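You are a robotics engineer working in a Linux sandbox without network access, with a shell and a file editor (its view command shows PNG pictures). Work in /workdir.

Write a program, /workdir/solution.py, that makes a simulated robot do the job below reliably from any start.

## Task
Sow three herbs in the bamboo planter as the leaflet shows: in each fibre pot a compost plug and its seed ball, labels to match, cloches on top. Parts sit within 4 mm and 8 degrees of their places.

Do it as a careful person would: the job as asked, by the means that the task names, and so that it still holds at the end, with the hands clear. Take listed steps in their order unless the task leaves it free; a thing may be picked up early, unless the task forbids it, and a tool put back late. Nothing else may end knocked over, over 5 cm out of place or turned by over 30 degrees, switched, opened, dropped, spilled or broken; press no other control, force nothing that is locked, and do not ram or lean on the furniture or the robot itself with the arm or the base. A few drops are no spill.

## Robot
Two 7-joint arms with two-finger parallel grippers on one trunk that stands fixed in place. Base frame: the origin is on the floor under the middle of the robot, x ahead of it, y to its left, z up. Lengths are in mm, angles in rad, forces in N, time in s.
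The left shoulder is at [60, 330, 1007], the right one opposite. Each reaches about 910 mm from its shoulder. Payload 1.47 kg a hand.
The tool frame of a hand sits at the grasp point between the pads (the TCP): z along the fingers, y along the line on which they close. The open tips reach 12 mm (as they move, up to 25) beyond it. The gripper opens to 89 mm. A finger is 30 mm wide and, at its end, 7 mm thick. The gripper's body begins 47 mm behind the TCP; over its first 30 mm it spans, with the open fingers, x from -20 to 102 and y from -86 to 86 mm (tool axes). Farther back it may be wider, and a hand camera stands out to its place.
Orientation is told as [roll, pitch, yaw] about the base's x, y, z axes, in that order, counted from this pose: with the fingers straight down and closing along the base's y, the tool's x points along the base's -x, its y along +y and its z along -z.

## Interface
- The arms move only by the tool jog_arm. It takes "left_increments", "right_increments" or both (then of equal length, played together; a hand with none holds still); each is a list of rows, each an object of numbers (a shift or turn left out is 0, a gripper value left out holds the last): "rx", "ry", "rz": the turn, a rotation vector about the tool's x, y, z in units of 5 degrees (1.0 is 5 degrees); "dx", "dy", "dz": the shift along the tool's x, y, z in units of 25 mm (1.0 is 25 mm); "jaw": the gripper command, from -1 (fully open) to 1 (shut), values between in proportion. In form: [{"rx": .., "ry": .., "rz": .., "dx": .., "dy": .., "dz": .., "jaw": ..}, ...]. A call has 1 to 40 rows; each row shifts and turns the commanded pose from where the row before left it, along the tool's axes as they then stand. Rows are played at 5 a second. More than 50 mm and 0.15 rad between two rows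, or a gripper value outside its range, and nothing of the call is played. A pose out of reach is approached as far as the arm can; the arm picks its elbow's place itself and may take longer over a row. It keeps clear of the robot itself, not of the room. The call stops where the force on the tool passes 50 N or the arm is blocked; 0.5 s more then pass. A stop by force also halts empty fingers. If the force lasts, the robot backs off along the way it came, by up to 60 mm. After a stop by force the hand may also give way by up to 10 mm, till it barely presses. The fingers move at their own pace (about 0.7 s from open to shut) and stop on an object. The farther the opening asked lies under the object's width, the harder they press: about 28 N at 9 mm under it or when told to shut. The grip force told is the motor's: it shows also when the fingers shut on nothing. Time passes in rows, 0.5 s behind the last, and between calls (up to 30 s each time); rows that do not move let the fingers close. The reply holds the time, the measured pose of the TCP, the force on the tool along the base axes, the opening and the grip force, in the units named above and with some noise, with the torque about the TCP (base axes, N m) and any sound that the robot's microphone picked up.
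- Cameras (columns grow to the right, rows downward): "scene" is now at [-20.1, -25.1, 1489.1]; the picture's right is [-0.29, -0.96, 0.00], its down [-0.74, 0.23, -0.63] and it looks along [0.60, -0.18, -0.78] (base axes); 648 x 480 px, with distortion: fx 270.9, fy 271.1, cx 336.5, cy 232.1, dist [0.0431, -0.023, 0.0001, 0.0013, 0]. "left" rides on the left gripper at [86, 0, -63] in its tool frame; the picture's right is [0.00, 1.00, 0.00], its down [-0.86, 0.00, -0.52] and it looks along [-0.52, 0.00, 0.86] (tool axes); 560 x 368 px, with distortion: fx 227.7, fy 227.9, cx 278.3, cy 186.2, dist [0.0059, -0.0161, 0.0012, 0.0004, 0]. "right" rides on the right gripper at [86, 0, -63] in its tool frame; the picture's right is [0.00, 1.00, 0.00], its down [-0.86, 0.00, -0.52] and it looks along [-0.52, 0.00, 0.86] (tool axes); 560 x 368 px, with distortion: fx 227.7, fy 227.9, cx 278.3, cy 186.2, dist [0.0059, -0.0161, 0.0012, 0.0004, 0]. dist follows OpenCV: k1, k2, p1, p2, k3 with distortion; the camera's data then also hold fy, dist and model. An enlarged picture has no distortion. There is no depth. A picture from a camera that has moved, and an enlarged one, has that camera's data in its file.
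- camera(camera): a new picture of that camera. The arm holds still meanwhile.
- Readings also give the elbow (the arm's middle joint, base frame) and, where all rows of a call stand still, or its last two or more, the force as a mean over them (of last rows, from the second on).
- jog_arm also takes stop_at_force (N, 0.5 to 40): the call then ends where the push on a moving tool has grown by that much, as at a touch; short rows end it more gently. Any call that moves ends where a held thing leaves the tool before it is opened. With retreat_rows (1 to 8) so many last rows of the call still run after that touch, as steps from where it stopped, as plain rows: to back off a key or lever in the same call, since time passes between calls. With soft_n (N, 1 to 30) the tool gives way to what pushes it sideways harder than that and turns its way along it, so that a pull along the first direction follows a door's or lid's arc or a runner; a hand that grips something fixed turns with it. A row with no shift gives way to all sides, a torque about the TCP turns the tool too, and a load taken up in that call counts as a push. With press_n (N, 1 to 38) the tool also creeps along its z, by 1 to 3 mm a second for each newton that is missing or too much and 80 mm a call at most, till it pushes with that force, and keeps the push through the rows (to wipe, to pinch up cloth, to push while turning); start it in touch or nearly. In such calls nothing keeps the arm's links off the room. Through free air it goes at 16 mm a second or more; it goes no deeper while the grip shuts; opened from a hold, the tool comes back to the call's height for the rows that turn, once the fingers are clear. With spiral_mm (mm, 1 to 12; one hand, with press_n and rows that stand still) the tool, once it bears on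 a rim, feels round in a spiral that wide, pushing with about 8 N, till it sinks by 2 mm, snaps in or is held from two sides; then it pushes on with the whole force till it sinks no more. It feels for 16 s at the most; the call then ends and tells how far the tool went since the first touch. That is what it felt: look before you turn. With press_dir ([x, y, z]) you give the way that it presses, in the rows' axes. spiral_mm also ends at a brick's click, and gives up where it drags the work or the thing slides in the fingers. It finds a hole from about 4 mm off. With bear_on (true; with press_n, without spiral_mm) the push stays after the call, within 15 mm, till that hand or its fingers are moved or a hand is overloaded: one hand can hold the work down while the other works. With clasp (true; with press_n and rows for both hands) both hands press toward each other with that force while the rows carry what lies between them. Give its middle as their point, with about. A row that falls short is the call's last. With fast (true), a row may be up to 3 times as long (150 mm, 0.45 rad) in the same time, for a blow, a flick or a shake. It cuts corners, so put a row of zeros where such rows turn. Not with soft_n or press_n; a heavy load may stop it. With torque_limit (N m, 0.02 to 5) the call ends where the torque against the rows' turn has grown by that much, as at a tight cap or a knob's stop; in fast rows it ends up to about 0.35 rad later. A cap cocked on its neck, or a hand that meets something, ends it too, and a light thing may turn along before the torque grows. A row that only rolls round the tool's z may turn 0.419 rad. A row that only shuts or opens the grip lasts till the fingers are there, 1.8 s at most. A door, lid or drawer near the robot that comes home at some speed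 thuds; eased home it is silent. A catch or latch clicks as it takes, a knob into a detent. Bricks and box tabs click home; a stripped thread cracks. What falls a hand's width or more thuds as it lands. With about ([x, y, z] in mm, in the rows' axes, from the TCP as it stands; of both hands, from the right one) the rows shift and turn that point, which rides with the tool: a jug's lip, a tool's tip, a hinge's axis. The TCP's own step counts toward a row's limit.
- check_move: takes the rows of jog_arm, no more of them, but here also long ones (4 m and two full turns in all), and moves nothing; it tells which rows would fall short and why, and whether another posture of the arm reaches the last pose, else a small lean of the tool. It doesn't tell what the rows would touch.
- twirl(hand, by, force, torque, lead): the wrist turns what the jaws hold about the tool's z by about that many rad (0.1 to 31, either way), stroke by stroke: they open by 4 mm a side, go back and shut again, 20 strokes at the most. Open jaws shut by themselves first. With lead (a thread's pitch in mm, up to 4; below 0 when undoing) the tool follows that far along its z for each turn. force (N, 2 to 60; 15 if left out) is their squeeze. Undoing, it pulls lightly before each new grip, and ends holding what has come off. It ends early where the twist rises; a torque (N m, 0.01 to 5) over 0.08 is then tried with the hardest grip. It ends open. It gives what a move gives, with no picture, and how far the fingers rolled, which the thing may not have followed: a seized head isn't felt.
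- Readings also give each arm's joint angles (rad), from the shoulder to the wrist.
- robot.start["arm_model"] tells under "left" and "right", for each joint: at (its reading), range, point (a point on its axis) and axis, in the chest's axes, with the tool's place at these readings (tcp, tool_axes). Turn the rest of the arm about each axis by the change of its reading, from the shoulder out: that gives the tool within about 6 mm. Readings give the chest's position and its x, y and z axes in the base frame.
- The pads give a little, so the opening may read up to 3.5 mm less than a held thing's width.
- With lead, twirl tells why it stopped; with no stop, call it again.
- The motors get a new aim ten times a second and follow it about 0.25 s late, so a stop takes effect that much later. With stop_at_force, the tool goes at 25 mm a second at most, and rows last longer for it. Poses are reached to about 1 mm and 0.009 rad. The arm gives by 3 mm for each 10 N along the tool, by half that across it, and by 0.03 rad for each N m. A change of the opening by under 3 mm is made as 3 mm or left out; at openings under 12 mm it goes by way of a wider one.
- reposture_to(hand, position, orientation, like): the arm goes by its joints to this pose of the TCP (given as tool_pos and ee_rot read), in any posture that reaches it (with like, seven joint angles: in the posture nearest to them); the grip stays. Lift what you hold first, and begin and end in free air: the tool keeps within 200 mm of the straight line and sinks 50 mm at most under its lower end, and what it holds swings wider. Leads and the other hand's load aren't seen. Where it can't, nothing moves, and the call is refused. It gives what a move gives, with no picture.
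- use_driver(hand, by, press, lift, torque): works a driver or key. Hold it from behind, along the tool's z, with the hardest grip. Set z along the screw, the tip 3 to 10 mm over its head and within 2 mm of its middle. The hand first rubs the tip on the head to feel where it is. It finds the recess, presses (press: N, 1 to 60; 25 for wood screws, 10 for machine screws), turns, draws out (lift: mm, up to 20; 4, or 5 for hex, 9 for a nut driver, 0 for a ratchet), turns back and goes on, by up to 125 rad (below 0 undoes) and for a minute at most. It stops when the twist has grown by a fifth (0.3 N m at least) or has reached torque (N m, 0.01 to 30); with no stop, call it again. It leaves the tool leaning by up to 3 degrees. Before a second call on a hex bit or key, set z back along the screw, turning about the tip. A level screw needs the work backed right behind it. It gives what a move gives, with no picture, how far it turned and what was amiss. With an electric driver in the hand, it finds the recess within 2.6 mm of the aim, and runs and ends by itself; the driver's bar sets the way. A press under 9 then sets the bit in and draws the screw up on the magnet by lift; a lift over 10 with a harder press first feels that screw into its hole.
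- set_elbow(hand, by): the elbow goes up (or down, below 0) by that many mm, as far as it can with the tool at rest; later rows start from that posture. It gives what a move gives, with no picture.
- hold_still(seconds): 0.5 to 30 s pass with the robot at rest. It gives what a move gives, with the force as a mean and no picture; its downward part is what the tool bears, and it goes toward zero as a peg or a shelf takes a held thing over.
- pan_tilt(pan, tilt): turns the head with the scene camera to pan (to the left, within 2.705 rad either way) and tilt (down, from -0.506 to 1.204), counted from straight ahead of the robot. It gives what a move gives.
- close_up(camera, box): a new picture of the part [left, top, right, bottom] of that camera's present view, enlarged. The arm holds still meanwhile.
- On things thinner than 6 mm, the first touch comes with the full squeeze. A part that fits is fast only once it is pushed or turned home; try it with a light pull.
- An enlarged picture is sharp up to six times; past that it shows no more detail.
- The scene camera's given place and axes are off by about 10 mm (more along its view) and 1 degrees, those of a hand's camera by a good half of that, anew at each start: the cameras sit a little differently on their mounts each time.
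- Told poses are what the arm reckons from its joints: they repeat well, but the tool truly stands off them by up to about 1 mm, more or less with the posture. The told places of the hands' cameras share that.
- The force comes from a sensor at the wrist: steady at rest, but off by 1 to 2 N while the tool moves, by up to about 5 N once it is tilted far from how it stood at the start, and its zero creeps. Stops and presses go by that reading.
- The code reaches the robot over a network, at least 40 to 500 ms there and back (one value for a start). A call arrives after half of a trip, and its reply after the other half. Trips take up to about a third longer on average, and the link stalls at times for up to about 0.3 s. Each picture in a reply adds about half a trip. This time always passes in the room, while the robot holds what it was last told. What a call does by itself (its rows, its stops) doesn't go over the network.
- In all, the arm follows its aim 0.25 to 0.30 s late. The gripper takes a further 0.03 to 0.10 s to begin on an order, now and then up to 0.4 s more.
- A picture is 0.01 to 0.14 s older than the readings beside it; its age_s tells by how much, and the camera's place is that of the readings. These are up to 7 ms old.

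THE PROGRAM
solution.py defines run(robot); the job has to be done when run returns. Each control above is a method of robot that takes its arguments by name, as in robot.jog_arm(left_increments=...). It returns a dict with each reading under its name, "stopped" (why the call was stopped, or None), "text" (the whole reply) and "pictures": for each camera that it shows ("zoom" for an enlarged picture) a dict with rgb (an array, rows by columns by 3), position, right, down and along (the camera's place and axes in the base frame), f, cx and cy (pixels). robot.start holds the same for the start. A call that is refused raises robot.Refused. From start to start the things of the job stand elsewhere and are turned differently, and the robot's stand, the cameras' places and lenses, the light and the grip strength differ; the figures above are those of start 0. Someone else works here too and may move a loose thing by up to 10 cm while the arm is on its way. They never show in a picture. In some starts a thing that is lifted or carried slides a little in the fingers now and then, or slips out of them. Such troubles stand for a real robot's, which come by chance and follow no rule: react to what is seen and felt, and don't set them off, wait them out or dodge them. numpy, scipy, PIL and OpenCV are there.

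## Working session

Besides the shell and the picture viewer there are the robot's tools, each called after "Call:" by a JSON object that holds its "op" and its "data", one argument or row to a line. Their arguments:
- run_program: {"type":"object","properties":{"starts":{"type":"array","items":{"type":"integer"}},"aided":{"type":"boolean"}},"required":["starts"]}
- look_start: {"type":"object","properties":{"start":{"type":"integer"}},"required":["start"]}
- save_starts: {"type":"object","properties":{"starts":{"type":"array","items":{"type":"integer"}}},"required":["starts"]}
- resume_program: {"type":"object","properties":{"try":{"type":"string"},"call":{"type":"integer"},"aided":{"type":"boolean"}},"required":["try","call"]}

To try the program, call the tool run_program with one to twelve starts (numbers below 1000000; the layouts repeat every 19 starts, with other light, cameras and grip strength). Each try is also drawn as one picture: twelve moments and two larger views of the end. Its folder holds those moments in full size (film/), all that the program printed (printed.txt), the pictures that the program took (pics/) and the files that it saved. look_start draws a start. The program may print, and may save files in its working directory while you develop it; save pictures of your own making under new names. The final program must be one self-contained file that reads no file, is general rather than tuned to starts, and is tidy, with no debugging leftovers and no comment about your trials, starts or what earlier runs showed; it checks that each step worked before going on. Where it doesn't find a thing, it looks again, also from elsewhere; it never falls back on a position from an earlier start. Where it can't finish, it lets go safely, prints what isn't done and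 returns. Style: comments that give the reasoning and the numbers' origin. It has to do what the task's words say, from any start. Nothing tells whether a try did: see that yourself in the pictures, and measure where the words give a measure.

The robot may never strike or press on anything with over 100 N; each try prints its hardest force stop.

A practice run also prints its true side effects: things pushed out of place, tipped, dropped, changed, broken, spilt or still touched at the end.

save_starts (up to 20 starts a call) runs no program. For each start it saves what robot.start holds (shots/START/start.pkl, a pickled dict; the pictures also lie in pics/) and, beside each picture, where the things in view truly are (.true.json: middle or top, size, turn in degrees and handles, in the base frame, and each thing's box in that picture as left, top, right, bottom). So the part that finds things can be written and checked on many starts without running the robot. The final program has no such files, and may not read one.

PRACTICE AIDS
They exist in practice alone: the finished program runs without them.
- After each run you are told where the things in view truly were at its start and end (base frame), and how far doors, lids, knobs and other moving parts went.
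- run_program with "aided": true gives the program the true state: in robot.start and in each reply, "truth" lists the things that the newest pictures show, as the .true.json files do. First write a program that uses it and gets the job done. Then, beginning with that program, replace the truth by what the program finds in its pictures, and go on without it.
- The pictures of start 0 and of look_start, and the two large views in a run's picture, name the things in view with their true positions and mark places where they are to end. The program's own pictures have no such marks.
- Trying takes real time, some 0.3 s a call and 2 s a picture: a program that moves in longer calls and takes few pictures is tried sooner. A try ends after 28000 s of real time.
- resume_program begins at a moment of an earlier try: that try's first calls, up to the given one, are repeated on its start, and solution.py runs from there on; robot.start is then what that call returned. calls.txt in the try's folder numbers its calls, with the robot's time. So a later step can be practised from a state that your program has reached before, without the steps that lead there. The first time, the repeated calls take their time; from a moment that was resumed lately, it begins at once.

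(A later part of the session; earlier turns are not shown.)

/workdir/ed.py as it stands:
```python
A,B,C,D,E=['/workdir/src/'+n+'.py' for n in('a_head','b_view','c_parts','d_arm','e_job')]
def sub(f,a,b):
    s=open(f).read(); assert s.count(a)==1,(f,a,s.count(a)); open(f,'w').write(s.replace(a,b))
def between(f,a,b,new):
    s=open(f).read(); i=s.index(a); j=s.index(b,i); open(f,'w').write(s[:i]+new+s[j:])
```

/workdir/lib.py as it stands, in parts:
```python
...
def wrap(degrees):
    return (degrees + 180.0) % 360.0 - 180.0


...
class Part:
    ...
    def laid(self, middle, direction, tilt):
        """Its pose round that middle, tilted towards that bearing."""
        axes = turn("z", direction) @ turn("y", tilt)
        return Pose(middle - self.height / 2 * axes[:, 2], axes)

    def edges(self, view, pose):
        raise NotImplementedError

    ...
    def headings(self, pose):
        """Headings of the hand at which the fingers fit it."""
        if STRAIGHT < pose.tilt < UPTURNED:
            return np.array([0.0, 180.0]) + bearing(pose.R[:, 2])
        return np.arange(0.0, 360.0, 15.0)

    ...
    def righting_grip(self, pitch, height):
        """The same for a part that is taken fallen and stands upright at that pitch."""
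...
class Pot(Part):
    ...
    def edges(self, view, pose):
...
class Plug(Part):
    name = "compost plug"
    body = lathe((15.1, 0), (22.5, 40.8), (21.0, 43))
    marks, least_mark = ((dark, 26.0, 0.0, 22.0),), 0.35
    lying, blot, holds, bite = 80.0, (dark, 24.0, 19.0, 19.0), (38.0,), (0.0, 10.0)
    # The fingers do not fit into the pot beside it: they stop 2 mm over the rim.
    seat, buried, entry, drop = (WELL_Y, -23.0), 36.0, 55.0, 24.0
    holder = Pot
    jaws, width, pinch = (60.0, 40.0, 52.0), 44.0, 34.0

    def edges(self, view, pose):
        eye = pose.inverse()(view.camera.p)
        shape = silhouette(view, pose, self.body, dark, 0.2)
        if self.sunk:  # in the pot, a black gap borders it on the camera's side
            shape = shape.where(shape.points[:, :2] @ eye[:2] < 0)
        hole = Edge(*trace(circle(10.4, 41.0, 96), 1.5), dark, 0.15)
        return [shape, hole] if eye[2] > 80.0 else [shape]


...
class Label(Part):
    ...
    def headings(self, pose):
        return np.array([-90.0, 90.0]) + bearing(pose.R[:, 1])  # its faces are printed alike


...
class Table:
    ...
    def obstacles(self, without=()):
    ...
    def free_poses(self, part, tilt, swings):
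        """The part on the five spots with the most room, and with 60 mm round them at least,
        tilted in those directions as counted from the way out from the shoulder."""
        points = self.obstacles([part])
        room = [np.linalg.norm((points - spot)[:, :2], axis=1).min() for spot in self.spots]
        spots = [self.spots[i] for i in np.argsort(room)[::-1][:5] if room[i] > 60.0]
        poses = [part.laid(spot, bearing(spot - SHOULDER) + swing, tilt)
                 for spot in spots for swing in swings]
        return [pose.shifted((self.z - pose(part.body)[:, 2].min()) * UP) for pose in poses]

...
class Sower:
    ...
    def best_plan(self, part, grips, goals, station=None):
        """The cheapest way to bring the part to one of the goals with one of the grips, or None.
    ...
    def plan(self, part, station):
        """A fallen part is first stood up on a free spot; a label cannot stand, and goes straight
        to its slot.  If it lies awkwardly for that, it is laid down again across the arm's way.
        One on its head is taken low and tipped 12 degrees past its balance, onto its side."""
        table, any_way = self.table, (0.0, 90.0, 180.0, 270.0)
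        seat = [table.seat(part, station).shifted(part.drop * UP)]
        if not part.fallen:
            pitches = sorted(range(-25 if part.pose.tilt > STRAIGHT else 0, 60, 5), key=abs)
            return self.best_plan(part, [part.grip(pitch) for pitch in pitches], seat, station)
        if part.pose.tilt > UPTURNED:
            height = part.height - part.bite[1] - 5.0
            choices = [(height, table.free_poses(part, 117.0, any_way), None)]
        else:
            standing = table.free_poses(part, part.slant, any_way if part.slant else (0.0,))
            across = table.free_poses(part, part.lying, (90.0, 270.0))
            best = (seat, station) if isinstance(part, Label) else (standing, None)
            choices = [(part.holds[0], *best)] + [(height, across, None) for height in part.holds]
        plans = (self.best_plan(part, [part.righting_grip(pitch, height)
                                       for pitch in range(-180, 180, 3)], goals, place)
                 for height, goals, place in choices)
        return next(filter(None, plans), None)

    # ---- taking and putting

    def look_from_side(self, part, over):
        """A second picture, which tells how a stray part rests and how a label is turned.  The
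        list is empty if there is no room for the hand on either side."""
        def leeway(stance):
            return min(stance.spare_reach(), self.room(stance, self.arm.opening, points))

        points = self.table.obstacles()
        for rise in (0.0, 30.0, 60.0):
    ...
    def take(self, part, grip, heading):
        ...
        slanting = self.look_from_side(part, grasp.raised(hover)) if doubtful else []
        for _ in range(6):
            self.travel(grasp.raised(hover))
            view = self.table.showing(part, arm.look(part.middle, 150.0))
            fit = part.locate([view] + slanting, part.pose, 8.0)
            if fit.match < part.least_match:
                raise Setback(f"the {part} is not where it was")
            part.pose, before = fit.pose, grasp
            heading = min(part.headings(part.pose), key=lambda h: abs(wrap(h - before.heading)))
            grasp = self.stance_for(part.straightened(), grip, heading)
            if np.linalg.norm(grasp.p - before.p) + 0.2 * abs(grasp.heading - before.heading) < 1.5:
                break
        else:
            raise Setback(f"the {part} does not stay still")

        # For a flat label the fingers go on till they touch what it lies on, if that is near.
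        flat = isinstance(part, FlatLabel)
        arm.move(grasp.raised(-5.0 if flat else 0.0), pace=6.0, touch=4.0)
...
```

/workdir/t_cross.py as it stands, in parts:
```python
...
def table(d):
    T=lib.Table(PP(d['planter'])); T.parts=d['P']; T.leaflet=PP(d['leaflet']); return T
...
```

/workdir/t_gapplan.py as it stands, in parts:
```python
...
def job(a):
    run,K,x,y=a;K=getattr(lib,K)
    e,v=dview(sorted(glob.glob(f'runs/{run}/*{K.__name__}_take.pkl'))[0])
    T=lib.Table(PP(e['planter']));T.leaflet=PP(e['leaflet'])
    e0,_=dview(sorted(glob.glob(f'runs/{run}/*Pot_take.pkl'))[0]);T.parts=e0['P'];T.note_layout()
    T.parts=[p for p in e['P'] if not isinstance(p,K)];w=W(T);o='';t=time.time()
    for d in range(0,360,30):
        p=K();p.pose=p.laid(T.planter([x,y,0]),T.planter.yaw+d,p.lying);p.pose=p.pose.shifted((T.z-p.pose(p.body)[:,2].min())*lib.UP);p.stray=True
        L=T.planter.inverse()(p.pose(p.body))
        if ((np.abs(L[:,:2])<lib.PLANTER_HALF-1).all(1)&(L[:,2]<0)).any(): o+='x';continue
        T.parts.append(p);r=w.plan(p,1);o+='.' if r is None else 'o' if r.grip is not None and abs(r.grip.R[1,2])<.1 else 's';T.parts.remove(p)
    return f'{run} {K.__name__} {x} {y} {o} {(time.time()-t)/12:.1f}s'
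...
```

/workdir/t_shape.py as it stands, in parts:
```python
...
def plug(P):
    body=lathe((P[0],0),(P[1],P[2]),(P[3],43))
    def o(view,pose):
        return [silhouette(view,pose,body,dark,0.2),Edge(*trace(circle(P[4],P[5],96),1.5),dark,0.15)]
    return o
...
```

```bash
cd /workdir; cp lib.py lib_old.py; python - <<'EOF'
from ed import *
sub(C,'''    holder = Pot
    jaws, width, pinch = (60.0, 40.0, 52.0), 44.0, 34.0

''','''    holder, pinch = Pot, 34.0
    # With no room for a finger at its side, a fallen one is taken any way round, as if it
    # stood.  It is 56 mm from corner to corner then, and the fingers turn it as they close.
    hemmed_in = False

    @property
    def jaws(self):
        return (66.0, 39.0, 62.0) if self.hemmed_in else (60.0, 40.0, 52.0)

    @property
    def width(self):
        return 52.0 if self.hemmed_in else 44.0

    def straightened(self):
        return self.laid(self.middle, 0.0, 0.0) if self.hemmed_in else super().straightened()

''')
sub(E,"            heading = min(part.headings(part.pose), key=lambda h: abs(wrap(h - before.heading)))\n",
      "            heading = min(part.headings(part.straightened()),\n                          key=lambda h: abs(wrap(h - before.heading)))\n")
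sub(E,'''        plans = (self.best_plan(part, [part.righting_grip(pitch, height)
                                       for pitch in range(-180, 180, 3)], goals, place)
                 for height, goals, place in choices)
        return next(filter(None, plans), None)
''','''        plans = (self.best_plan(part, [part.righting_grip(pitch, height)
                                       for pitch in range(-180, 180, 3)], goals, place)
                 for height, goals, place in choices)
        plan = next(filter(None, plans), None)
        return plan or (self.plan_lifting_out(part) if isinstance(part, Plug) else None)

    def plan_lifting_out(self, plug):
        """A way to bring a plug that is hemmed in to a free spot, just as it lies, or None."""
        plug.hemmed_in = True
        grips = [plug.righting_grip(pitch, plug.height / 2) for pitch in range(-30, 31, 5)]
        plan = self.best_plan(plug, grips, self.table.free_poses(plug, 0.0, (0.0,)))
        plug.hemmed_in = plan is not None
        return plan
''')
between(E,'''        """The part on the five spots with the most room''','''        poses = [part.laid(spot''','''        """The part on five spots with 60 mm round them at least, tilted in those directions as
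        counted from the way out from the shoulder.  From 90 mm of room on, it counts for more
        that a spot is central, away from the table's edges."""
        points, centre = self.obstacles([part]), np.mean(self.spots, axis=0)

        def room(spot):
            return np.linalg.norm((points - spot)[:, :2], axis=1).min()

        spots = sorted((spot for spot in self.spots if room(spot) > 60.0),
                       key=lambda s: 0.2 * np.linalg.norm(s - centre) - min(room(s), 90.0))[:5]
''')
EOF
cat src/[a-z]_*.py > lib.py; awk 'length>100' src/*.py; sed -i "s/'o' if r.grip is not None and abs(r.grip.R\[1,2\])<.1 else 's'/'s' if getattr(p,'hemmed_in',0) else 'o'/" t_gapplan.py; OMP_NUM_THREADS=1 timeout 560 python t_gapplan.py Pot Plug
```

```text
062_start18 Pot -172 -40 oxx.oxoxo.xx 0.3s
062_start18 Pot -185 0 o..oooooo... 0.7s
062_start18 Pot -175 -90 o.ooooooo.o. 1.1s
062_start18 Pot -110 -95 oxxoxxooo.o. 0.6s
062_start18 Pot -60 -95 oxxoxxoooooo 0.7s
062_start18 Pot -100 95 ooooo.oxxoxx 0.3s
062_start18 Plug -165 -40 oxxssoooosxx 1.1s
062_start18 Plug -180 0 oossooooosso 1.6s
062_start18 Plug -165 -85 sooososoosss 1.3s
062_start18 Plug -120 -85 sxxoxxssooss 0.9s
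062_start18 Plug -70 -85 sxxoxxssooss 1.1s
062_start18 Plug 20 -85 sxxsxxsssoos 0.6s
062_start18 Plug -100 85 ssooossxxsxx 0.9s
```

```bash
cd /workdir; ls; cat build.sh exp.sh; cat x_sab.py; wc -l src/*.py
```

```text
aided1.py
aided2.py
ball.pkl
base.py
build.sh
cal.pkl
chk.py
debug.py
dl.py
ds.py
dv.py
ed.py
exp.sh
lay.py
lib.py
lib_old.py
m0.png
m1.png
m2.png
m3.png
meas.py
mkstate.py
mont.py
pics
rs.sh
runs
sab.sh
seat.pkl
shots
show.py
sm.py
solution.py
src
src_v1
src_v2
src_v3
src_v4
src_v5
src_v6
st72.py
start0
stray2.pkl
stray2.txt
strip.py
t_ball.py
t_ball2.py
t_cal.py
t_cock.py
t_cross.py
t_find.py
t_gap.py
t_gap2.py
t_gapplan.py
t_geo.py
t_head.py
t_head2.py
t_hold.py
t_lab.py
t_leaf.py
t_plan.py
t_rel.py
t_seat.py
t_seat2.py
t_shape.py
t_slips.py
t_slot.py
t_stray.py
t_stray2.py
t_surv.py
t_top.py
t_top2.py
t_x.py
x_cl_body.py
x_drag.py
x_drop.py
x_move.py
x_park.py
x_reach.py
x_sab.py
x_tmp.py
x_top.py
x_up.py
cat src/[a-z]_*.py > solution.py
[ "$1" = dev ] && cat debug.py >> solution.py
python -c "import ast;ast.parse(open('solution.py').read())"; wc -l solution.py
cat src/[a-z]_*.py debug.py $1 > solution.py; python -c "import ast;ast.parse(open('solution.py').read())"

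# dev only: let go of a part in mid-air, to exercise the recovery
import random as _rnd
class _RS(_R):
    def jog_arm(s,**kw):
        w=_S.get('w'); rows=kw.get('right_increments'); load=w and w.arm.load
        if load and rows and len(rows)>7 and len(kw)==1 and _SAB.get(load.name,0)>0 and not getattr(w,'_relay',0) and not load.stray:
            _SAB[load.name]-=1; k=min(_RNG.randint(_LO,_HI),len(rows)-4)
            rows=[dict(r) for r in rows[:k+2]]; rows[k]['jaw']=float(1-2*load.jaws[0]/89)
            _R.__getattr__(s,'jog_arm')(right_increments=rows+[{}]*3)
            _log('SABOTAGE',load,k)
            return _R.__getattr__(s,'jog_arm')(right_increments=[{'jaw':float(1-2*load.jaws[1]/89)}])
        return _R.__getattr__(s,'jog_arm')(**kw)
def run(robot):
    global _RNG
    _RNG=_rnd.Random(_SEED+int(robot.start['right_tool_pos'][0]*10))
    r=_RS(robot)
    try:
        if 'restore' in globals():
            w=restore(r); w.survey=lambda:None
            try: w.sow(_KINDS) if 0 else w.sow()
            except Setback as e: print('Giving up',e); w.let_go()
            w.report()
        else: _run(r)
    except _Done: pass
    except Exception: _log(_tb.format_exc()); raise
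class _Done(Exception): pass
_fill=Sower.fill
def _f(s,kind,st):
    if kind.name==_STOP: raise _Done
    _fill(s,kind,st)
Sower.fill=_f
def print(*a): _log('PRINT',*a)
  215 src/a_head.py
  374 src/b_view.py
  309 src/c_parts.py
  148 src/d_arm.py
  771 src/e_job.py
 1817 total
```

```bash
cd /workdir; cat src/a_head.py src/b_view.py
```

```text
"""Sow three herbs in the bamboo planter, in the leaflet's order: pots, compost plugs,
seed balls, labels, cloches.

The right arm does the work and the left one is parked.  The head camera gives a first
survey.  The hand camera, calibrated on the planter, measures each part just before it is
gripped, again in the hand over its place, and once more after it has been let go.
Lengths are in mm, forces in N, headings and pitches in degrees, in the base frame.
"""
import contextlib
import copy
import functools
import itertools
from dataclasses import dataclass, field

import cv2
import numpy as np
from scipy.ndimage import map_coordinates, maximum_filter
from scipy.optimize import least_squares
from scipy.spatial.transform import Rotation

UP = np.array([0.0, 0.0, 1.0])

# The planter in its own frame: origin in the middle of its top, x along it from the first
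# herb to the last, y towards the label slots.  Sizes are taken from enlarged pictures.
PLANTER_HALF = np.array([138.0, 58.15])
PLANTER_HEIGHT = 34.0
STATIONS = (-88.0, 0.0, 88.0)
WELL_Y, WELL_RADIUS = -10.8, 25.6
SLOT_Y, SLOT_HALF = 46.15, np.array([8.8, 1.8])
BLOCK_HALF, BLOCK_HEIGHT = np.array([75.0, 15.0]), 30.0  # the block that holds the labels
TABLE_Z = 740.0  # for the head camera's survey; the hand camera then measures it

# The leaflet's board, 428 x 303 and leaning back by 31 degrees, from the middle of its foot.
LEAFLET = np.array([[-214.0, 0, 0], [214.0, 0, 0], [214.0, 156.0, 260.0], [-214.0, 156.0, 260.0]])


# ---------------------------------------------------------------------------- geometry

def turn(axis, degrees):
    return Rotation.from_euler(axis, degrees, degrees=True).as_matrix()


def unit(v):
    return v / np.linalg.norm(v, axis=-1, keepdims=True)


def wrap(degrees):
    return (degrees + 180.0) % 360.0 - 180.0


def bearing(v):
    return float(np.degrees(np.arctan2(v[1], v[0])))


@dataclass
class Pose:
    """A place and a set of axes (the columns of R)."""
    p: np.ndarray
    R: np.ndarray = field(default_factory=lambda: np.eye(3))

    def __call__(self, points):
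        return np.asarray(points, float) @ self.R.T + self.p

    def __matmul__(self, other):
        return Pose(self(other.p), self.R @ other.R)

    def inverse(self):
        return Pose(-self.R.T @ self.p, self.R.T)

    def shifted(self, by):
        return Pose(self.p + np.asarray(by, float), self.R)

    def nudged(self, step, pivot=(0.0, 0.0, 0.0)):
        """Shifted by step[:3] and turned by step[3:] (degrees) about a point of its own."""
        spin = Rotation.from_rotvec(step[3:], degrees=True).as_matrix()
        centre = self(pivot)
        return Pose(centre + step[:3] + spin @ (self.p - centre), spin @ self.R)

    @property
    def yaw(self):
        return bearing(self.R[:, 0])

    @property
    def tilt(self):
        return float(np.degrees(np.arccos(np.clip(self.R[2, 2], -1.0, 1.0))))


def upright(x, y, z, yaw=0.0):
    return Pose(np.array([x, y, z], float), turn("z", yaw))


def circle(radius, z, count=48, centre=(0.0, 0.0)):
    a = np.linspace(0.0, 2 * np.pi, count, endpoint=False)
    return np.column_stack([centre[0] + radius * np.cos(a), centre[1] + radius * np.sin(a),
                            np.full(count, float(z))])


def lathe(*rings):
    """Points of a round body, from (radius, height) pairs."""
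    return np.vstack([circle(radius, z) for radius, z in rings])


def rectangle(half, z=0.0, centre=(0.0, 0.0)):
    signs = np.array([[-1, -1], [1, -1], [1, 1], [-1, 1]])
    return np.column_stack([signs * half + centre, np.full(4, float(z))])


def box_corners(low, high):
    return np.array([[x, y, z] for x in (low[0], high[0]) for y in (low[1], high[1])
                     for z in (low[2], high[2])], float)


def trace(loop, spacing):
    """Evenly spread points on a closed polygon, and the direction of travel at each."""
    sides = np.roll(loop, -1, axis=0) - loop
    ends = np.cumsum(np.linalg.norm(sides, axis=1))
    count = max(8, int(ends[-1] / spacing))
    along = (np.arange(count) + 0.5) * ends[-1] / count
    side = np.searchsorted(ends, along)
    ahead = unit(sides[side])
    return loop[side] + sides[side] - ahead * (ends[side] - along)[:, None], ahead


# ---------------------------------------------------------------------------- the hand

FULL_OPENING = 89.0
SHOULDER = np.array([60.0, -330.0, 1007.0])
FINGERS_DOWN = np.diag([-1.0, 1.0, -1.0])


def hand_axes(heading, pitch):
    """Fingers down, then leant by pitch towards the camera's side.  At heading 0 the
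    camera is on the robot's side of the hand."""
    return turn("z", heading) @ turn("y", pitch) @ FINGERS_DOWN


def fingertip(opening):
    """How far the tips reach beyond the TCP: they swing on 55 mm links, from 12 mm when
    wide open to 25 mm at an opening of 18 mm."""
    return np.sqrt(55.0 ** 2 - (opening / 2 - 9.0) ** 2) - 30.0


def hand_boxes(opening):
    """The hand as boxes (low corner, high corner) in the tool frame; the first six are the
    fingers and their links.  Measured on pictures of the hand from the side."""
    tip, half = fingertip(opening), opening / 2
    elbow = 58.0 + 0.32 * opening
    boxes = []
    for near, far, wide, top, bottom in ((half, half + 7.0, 15.0, tip - 42.0, tip),
                                         (half, half + 14.0, 15.0, tip - 47.0, tip - 14.0),
                                         (half, elbow, 18.0, -90.0, tip - 45.0)):
        boxes.append(((-wide, near, top), (wide, far, bottom)))
        boxes.append(((-wide, -far, top), (wide, -near, bottom)))
    boxes.append(((-22.0, -52.0, -77.0), (22.0, 52.0, -47.0)))     # body
    boxes.append(((-40.0, -52.0, -160.0), (40.0, 52.0, -77.0)))
    boxes.append(((20.0, -18.0, -110.0), (103.0, 18.0, -47.0)))    # camera and bracket
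    boxes.append(((-52.0, -52.0, -290.0), (52.0, 52.0, -160.0)))   # wrist
    return boxes


def clearance(tool, boxes, points):
    """The least distance from boxes that ride with the tool to any of the points."""
    local = tool.inverse()(points)[:, None]
    low, high = np.array(boxes).transpose(1, 0, 2)
    return float(np.linalg.norm(np.maximum(np.maximum(low - local, local - high), 0), axis=2).min())


def lowest(tool, boxes):
    return min(tool(box_corners(*box))[:, 2].min() for box in boxes)


@dataclass
class Stance:
    """A pose of the hand with its fingers closing along a level line."""
    p: np.ndarray
    heading: float
    pitch: float = 0.0

    def __post_init__(self):
        # The last joint cannot swing the camera past the side of the shoulder.  Counting
        # headings from there makes each turn take the way round that is open.
        self.outward = bearing(self.p - SHOULDER)
        self.heading = self.outward + (self.heading - self.outward) % 360.0

    @classmethod
    def of(cls, pose):
        return cls(pose.p, bearing(pose.R[:, 1]) - 90.0,
                   float(np.degrees(np.arctan2(pose.R[2, 0], -pose.R[2, 2]))))

    @property
    def pose(self):
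        return Pose(self.p, hand_axes(self.heading, self.pitch))

    def raised(self, by):
        return Stance(self.p + by * UP, self.heading, self.pitch)

    def aside(self, by):
        return Stance(self.pose([0.0, by, 0.0]), self.heading, self.pitch)

    def spare_reach(self):
        """How much farther the arm could stretch.  From the arm's model: 649 mm from the
        shoulder to a wrist joint that lies 247 mm behind the TCP and 76 mm off its axis."""
        if abs(self.heading - self.outward - 180.0) > 150.0:
            return -np.inf
        axis = self.pose.R[:, 2]
        wrist = self.p - 247.0 * axis - SHOULDER
        along = wrist @ axis
        return 649.0 - np.hypot(along, np.linalg.norm(wrist - along * axis) - 76.0)

    def steps_to(self, goal, pace):
        """Stances on the straight way, at most pace mm and 7 degrees apart."""
        shift, swing, tip = goal.p - self.p, goal.heading - self.heading, goal.pitch - self.pitch
        count = int(max(np.linalg.norm(shift) / pace, np.hypot(swing, tip) / 7.0)) + 1
        return [Stance(self.p + t * shift, self.heading + t * swing, self.pitch + t * tip)
                for t in np.arange(1, count + 1) / count]


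# ---------------------------------------------------------------------------- pictures

class View:
    """A picture together with its camera."""

    def __init__(self, picture, mount=None, gains=1.0):
        self.rgb = picture["rgb"].astype(np.float32) * np.asarray(gains, np.float32)
        axes = np.column_stack([picture["right"], picture["down"], picture["along"]])
        self.told = Pose(np.array(picture["position"], float),
                         Rotation.from_matrix(axes).as_matrix())
        self.camera = self.told if mount is None else self.told @ mount
        self.focal = np.array([picture["f"], picture.get("fy", picture["f"])], float)
        self.centre = np.array([picture["cx"], picture["cy"]], float)
        self.distortion = np.array(picture.get("dist", np.zeros(5)), float)
        self.size = np.array(self.rgb.shape[1::-1])
        self.free = np.ones(self.rgb.shape[:2], np.float32)  # 0 where something hides the view
        self.maps = {}

    def rebalance(self, gains):
        self.rgb, self.maps = self.rgb * np.asarray(gains, np.float32), {}

    def project(self, points):
        local = (np.asarray(points, float) - self.camera.p) @ self.camera.R
        depth = np.maximum(local[..., 2], 1.0)
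        x, y = local[..., 0] / depth, local[..., 1] / depth
        k1, k2, p1, p2, k3 = self.distortion
        r2 = np.minimum(x * x + y * y, 2.5)  # the lens model holds only inside the picture
        k = 1 + r2 * (k1 + r2 * (k2 + r2 * k3))
        return self.centre + self.focal * np.stack(
            [x * k + 2 * p1 * x * y + p2 * (r2 + 2 * x * x),
             y * k + p1 * (r2 + 2 * y * y) + 2 * p2 * x * y], axis=-1)

    def scale(self, point):
        """Pixels to the millimetre at that point."""
        return self.focal[0] / max((point - self.camera.p) @ self.camera.R[:, 2], 20.0)

    def hide(self, points, margin=2.0):
        """Rule out the part of the picture that a convex body covers, margin mm wider."""
        local = (points - self.camera.p) @ self.camera.R
        if local[:, 2].min() < 5.0:
            return
        hull = cv2.convexHull(np.clip(self.project(points), -2e4, 2e4).round().astype(np.int32))
        cv2.fillConvexPoly(self.free, hull, 0.0)
        if margin > 0:
            width = max(1, int(2 * margin * self.scale(points.mean(axis=0))))
            cv2.polylines(self.free, [hull], True, 0.0, width)

    def without(self, bodies):
        """The same picture with those bodies ruled out as well."""
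        view = copy.copy(self)
        view.free = self.free.copy()
        for points in bodies:
            view.hide(points)
        return view

    def map(self, feature):
        if feature not in self.maps:
            self.maps[feature] = feature(cv2.GaussianBlur(self.rgb, (0, 0), 0.7))
        return self.maps[feature]

    @staticmethod
    def sample(image, pixels):
        """The image at those pixels, 0 outside it."""
        at = [pixels[..., 1], pixels[..., 0]]
        if image.ndim == 2:
            return map_coordinates(image, at, order=1)
        return np.stack([map_coordinates(image[..., c], at, order=1)
                         for c in range(image.shape[2])], axis=-1)

    def sees(self, points):
        return self.sample(self.free, self.project(points)) > 0.99

    def plan(self, image, middle, half, cell):
        """The image redrawn on the level square round middle, and the place of each cell."""
        steps = np.arange(-half, half + cell / 2, cell)
        x, y = np.meshgrid(steps, steps)
        places = middle + np.stack([x, y, np.zeros_like(x)], axis=-1)
        pixels = np.clip(self.project(places), -1e4, 1e4).astype(np.float32)
        return cv2.remap(image, pixels[..., 0], pixels[..., 1], cv2.INTER_LINEAR), places


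# Feature maps: each is high on its part and low round it.  All but the first are ratios or
# logarithms, so that shade and exposure drop out.  The constants keep the grain of dark
# areas down.

def ratio(rgb, a, b):
    return (rgb[..., a] - rgb[..., b]) / (rgb[..., a] + rgb[..., b] + 12.0)


def bamboo(rgb):
    return (rgb[..., 0] - rgb[..., 2]) / 120.0


def tan(rgb):
    """A pot is brighter than what lies round it in some channel, or warmer in colour."""
    return np.dstack([np.log(rgb + 10.0), 1.5 * ratio(rgb, 0, 2)])


def paper(rgb):
    return np.log(rgb.min(axis=2) + 10.0)


def light(rgb):
    return np.log(rgb.mean(axis=2) + 10.0)


def dark(rgb):
    return -light(rgb)


def glass(rgb):
    return ratio(rgb, 2, 0)


def fibre(rgb):
    """The pots' tan lies between the table's grey (ratio 0.1) and the bamboo (0.43)."""
    return np.maximum(0.12 - np.abs(ratio(rgb, 0, 2) - 0.29), 0)


def red(rgb):
    return np.maximum(ratio(rgb, 0, 1) - 0.5 * np.abs(ratio(rgb, 1, 2)) - 0.05, 0)


def yellow(rgb):
    """Yellow paint has red and green nearly level (ratio 0.07); bamboo has 0.14 or more."""
    return np.maximum(ratio(rgb, 1, 2) - 2.0 * np.abs(ratio(rgb, 0, 1) - 0.05) - 0.1, 0)


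def blue(rgb):
    return np.maximum(glass(rgb) + 0.1, 0)


def green(rgb):
    return np.maximum(np.minimum(ratio(rgb, 1, 0), ratio(rgb, 1, 2)), 0)


@functools.cache
def lit(colour):
    """That colour's map by brightness.  Against black, a ratio reaches as far as the blur does."""
    return lambda rgb: colour(rgb) * rgb.max(axis=2) / 150.0


@functools.cache
def unprinted(colour):
    """That colour's map with a label's lettering filled in; its strokes are under 9 px wide."""
    stamp = cv2.getStructuringElement(cv2.MORPH_ELLIPSE, (11, 11))
    return lambda rgb: cv2.morphologyEx(colour(rgb), cv2.MORPH_CLOSE, stamp)


HERBS = (red, yellow, blue)  # basil, dill, parsley: the leaflet's order from left to right


# ---------------------------------------------------------------------------- outlines

@dataclass
class Edge:
    """Points of a part's outline, in the part's frame.  Seen from the camera, the side that
    is high in the feature map lies to the left of the direction of travel."""
    points: np.ndarray
    ahead: np.ndarray
    feature: object
    contrast: float  # the least step in the map that counts as this edge

    def where(self, keep):
        return Edge(self.points[keep], self.ahead[keep], self.feature, self.contrast)


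def silhouette(view, pose, body, feature, contrast, spacing=2.0, behind=None):
    """The outline of a convex body, without what the convex body "behind" covers."""
    def hull(points):
        return cv2.convexHull(view.project(pose(points)).astype(np.float32), clockwise=True,
                              returnPoints=False).ravel()

    edge = Edge(*trace(body[hull(body)], spacing), feature, contrast)
    if behind is None:
        return edge
    cover = view.project(pose(behind[hull(behind)])).astype(np.float32)
    return edge.where(np.array([cv2.pointPolygonTest(cover, tuple(pixel), False) < 0
                                for pixel in view.project(pose(edge.points))]))


@dataclass
class Fit:
    pose: Pose
    match: float  # share of the outline in view that was found where the pose puts it
    seen: float   # share of the outline that is in view


def search_edge(view, edge, pose, reach):
    """Look across the outline, reach mm to either side, for the step that belongs to it."""
    points = pose(edge.points)
    pixels = view.project(points)
    ahead = view.project(points + 0.1 * edge.ahead @ pose.R.T) - pixels
    outward = unit(np.column_stack([-ahead[:, 1], ahead[:, 0]]) + 1e-12)
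    scale = view.scale(points.mean(axis=0))
    span = max(reach * scale, 2.0)
    pace = max(0.5, span / 24)
    gap = int(round(max(1.5, 0.3 * scale) / pace)) or 1
    count = int(span / pace) + gap + 1
    offsets = np.arange(-count, count + 1) * pace
    lines = pixels[:, None] + offsets[:, None] * outward[:, None]
    profile = view.sample(view.map(edge.feature), lines)
    drop = profile[:, :-2 * gap] - profile[:, 2 * gap:]
    if drop.ndim == 3:
        drop = drop.max(axis=2)
    free = view.sample(view.free, lines) > 0.99
    drop *= free[:, :-2 * gap] & free[:, 2 * gap:]
    offsets = offsets[gap:-gap]
    peak = (drop[:, 1:-1] >= drop[:, :-2]) & (drop[:, 1:-1] >= drop[:, 2:])
    # Of several steps prefer the near one, so that a neighbour's edge does not capture it.
    merit = peak * np.minimum(drop[:, 1:-1], 4 * edge.contrast) \
        * np.exp(-0.7 * (offsets[1:-1] / span) ** 2)
    best = merit.argmax(axis=1) + 1
    rows = np.arange(len(best))
    before, at, after = (drop[rows, best + k] for k in (-1, 0, 1))
    fine = 0.5 * (before - after) / np.minimum(before - 2 * at + after, -1e-6)
    found = pixels + (offsets[best] + np.clip(fine, -1, 1) * pace)[:, None] * outward
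    seen = free[:, count - gap] & free[:, count + gap]
    return found, outward / scale, seen & (at > edge.contrast) & (merit.max(axis=1) > 0), seen


def fit_outline(views, outline, start, moves, reaches, slack=0.8, pivot=(0.0, 0.0, 0.0)):
    """Move a part until its outline lies on the edges in the pictures.

    outline(view, pose) lists the part's edges.  The rows of moves are the shifts and turns
    that are allowed (see Pose.nudged), each as large as it is expected to be at most.
    The search narrows through reaches; an edge within slack mm counts as a match.
    """
    moves = np.asarray(moves, float)
    amounts = np.zeros(len(moves))
    for reach in reaches:
        pose = start.nudged(amounts @ moves, pivot)
        edges = [(view, edge) for view in views for edge in outline(view, pose) if len(edge.points)]
        if not edges:
            return Fit(pose, 0.0, 0.0)
        found, normals, good, seen = (np.concatenate(column) for column in zip(
            *[search_edge(view, edge, pose, reach) for view, edge in edges]))
        if good.sum() < 6:
            return Fit(pose, 0.0, float(seen.mean()))

        def misses(values):
            moved = start.nudged(values @ moves, pivot)
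            pixels = np.vstack([view.project(moved(edge.points)) for view, edge in edges])
            return ((pixels - found) * normals).sum(axis=1)[good]

        for spread in (0.6, 0.3, 0.15):  # Gauss-Newton, trusting outliers less each time
            miss = misses(amounts)
            slopes = np.column_stack([(misses(amounts + 1e-4 * e) - miss) / 1e-4
                                      for e in np.eye(len(moves))])
            weights = 1.0 / (1.0 + (miss / max(spread * reach, 0.3 * slack)) ** 2) ** 2
            weighted = slopes.T * weights
            amounts = amounts - np.linalg.solve(weighted @ slopes + np.eye(len(moves)),
                                                weighted @ miss + amounts)
    slack = max(slack, 1.5 / views[0].scale(start.p))  # blur moves an edge by about a pixel
    match = (np.abs(misses(amounts)) < slack).sum() / max(seen.sum(), 1)
    return Fit(start.nudged(amounts @ moves, pivot), float(match), float(seen.mean()))


def freedom(x=0.0, y=0.0, z=0.0, lean=0.0, yaw=0.0):
    """Moves for fit_outline along and about the base's axes."""
    sizes = np.array([x, y, z, lean, lean, yaw])
    return np.diag(sizes)[sizes > 0]


# ---------------------------------------------------------------------------- the planter

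def planter_outline(empty_wells):
    border = Edge(*trace(rectangle(PLANTER_HALF), 4.0), bamboo, 0.10)
    holes = [Edge(*trace(rectangle(SLOT_HALF, 0, (x, SLOT_Y))[::-1], 1.0), bamboo, 0.10)
             for x in STATIONS]
    if empty_wells:
        holes += [Edge(*trace(circle(WELL_RADIUS, 0, 96, (x, WELL_Y))[::-1], 3.0), bamboo, 0.10)
                  for x in STATIONS]

    def outline(view, pose):
        # A side that shows as a narrow strip would be taken for a part of the top.
        eye = pose.inverse()(view.camera.p)
        strip = ((eye - border.points) * np.cross(border.ahead, UP)).sum(axis=1) \
            * PLANTER_HEIGHT / eye[2]
        return [border.where((strip < 0.0) | (strip > 5.0))] + holes

    return outline


def find_planter(view, middle, half, empty_wells=True):
    """Search the level square round middle for the planter's top; its fit, or None."""
    cell = 4.0
    image, places = view.plan(np.clip(view.map(bamboo), 0, 1) * view.free, middle, half, cell)
    steps = np.arange(-44, 45) * cell
    x, y = np.meshgrid(steps, steps)
    guesses = []
    for yaw in range(0, 360, 5):
        local = np.stack([x, y, 0 * x], axis=-1) @ turn("z", yaw)
        outside = (np.abs(local[..., :2]) - PLANTER_HALF).max(axis=-1)
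        top = outside < 0
        for station in STATIONS:
            top &= np.hypot(local[..., 0] - station, local[..., 1] - WELL_Y) > WELL_RADIUS
        rest = ~top & (outside < 20.0)
        score = cv2.filter2D(image, -1, (top / top.sum() - rest / rest.sum()).astype(np.float32),
                             borderType=cv2.BORDER_CONSTANT)
        guesses.append((score.max(), upright(*places.reshape(-1, 3)[score.argmax()], yaw)))
    fits = []
    for _, guess in sorted(guesses, key=lambda g: -g[0])[:3]:
        for flip in (0.0, 180.0):  # only the slots and the wells' offset tell its front
            fits.append(fit_outline([view], planter_outline(empty_wells),
                                    upright(*guess.p, guess.yaw + flip),
                                    freedom(30, 30, 15, 2, 15), (14, 10, 6, 3, 1.5)))
    best = max(fits, key=lambda fit: fit.match)
    return best if best.match > 0.55 and best.seen > 0.4 else None


def white_balance(view, planter):
    """Gains that bring the bamboo to its usual colour, which takes out a camera's cast."""
    spots = planter([[x, y, 0] for x in np.arange(-130, 131, 5) for y in (-52, -44, 24, 32, 40)])
    colour = np.median(view.sample(view.rgb, view.project(spots[view.sees(spots)])), axis=0)
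    gains = np.array([190.0, 141.0, 73.0]) / colour
    return gains / gains[1]


def solve_mount(sightings):
    """How the hand camera really sits, from (told camera pose, planter as seen from that
    camera) pairs: the mount that makes all of them show one level planter.
    Returns the mount, the planter and each sighting's misfit."""
    corners = rectangle(PLANTER_HALF)
    first = sightings[0][0] @ sightings[0][1]

    def unpack(v):
        return Pose(v[:3], Rotation.from_rotvec(v[3:6], degrees=True).as_matrix()), upright(*v[6:])

    def misfits(v):
        mount, planter = unpack(v)
        return np.array([(told @ mount @ seen)(corners) - planter(corners)
                         for told, seen in sightings])

    # The mount is off by some 6 mm and 0.6 degrees, a told pose by some 0.6 mm.
    v = least_squares(lambda v: np.r_[misfits(v).ravel() / 0.6, v[:3] / 6.0, v[3:6] / 0.6],
                      np.r_[np.zeros(6), first.p, first.yaw], loss="soft_l1", f_scale=2.0).x
    return (*unpack(v), np.linalg.norm(misfits(v), axis=2).mean(axis=1))


def read_herbs(view, planter):
    """The herbs' colours from station to station, from the dots on the planter's front.
    None if this picture does not show them."""
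    x, z = np.meshgrid(np.arange(-44.0, 44.0), np.arange(-26.0, -8.0))
    amounts = np.zeros((3, 3))
    for i, station in enumerate(STATIONS):
        front = planter(np.stack([x + station, 0 * x - PLANTER_HALF[1], z], axis=-1))
        for j, colour in enumerate(HERBS):
            amounts[i, j] = (view.sample(view.map(colour), view.project(front)) > 0.2).sum()
    order = amounts.argmax(axis=0)
    if len(set(order)) < 3 or amounts.max(axis=0).min() < 40:  # a dot covers some 150 mm2
        return None
    return [HERBS[j] for j in np.argsort(order)]


def find_leaflet(view, planter):
    """The leaflet, which stands somewhere behind the planter and faces about the same way."""
    points, ahead = trace(LEAFLET, 25.0)
    inward = np.cross(unit(np.cross(*np.diff(LEAFLET[:3], axis=0))), ahead)
    image = cv2.GaussianBlur(cv2.dilate(view.map(paper), np.ones((3, 3))), (0, 0), 1.5)
    x, y = np.meshgrid(np.arange(-280, 281, 10), np.arange(40, 360, 10))
    feet = planter(np.stack([x, y, 0 * x - PLANTER_HEIGHT], axis=-1)).reshape(-1, 1, 3)
    guesses = []
    for yaw in planter.yaw + np.arange(-48, 49, 3):
        inside, outside = (view.sample(image, view.project(
            feet + (points + step * inward) @ turn("z", yaw).T)) for step in (9.0, -14.0))
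        score = np.clip(inside - outside, -0.3, 0.3).mean(axis=1)
        guesses.append((score.max(), upright(*feet[score.argmax(), 0], yaw)))
    border = [Edge(*trace(LEAFLET, 8.0), paper, 0.12)]
    fit = fit_outline([view], lambda view, pose: border, max(guesses, key=lambda g: g[0])[1],
                      freedom(20, 20, yaw=10), (20, 12, 6, 4), slack=4.0)
    return fit.pose if fit.match > 0.5 else None
```

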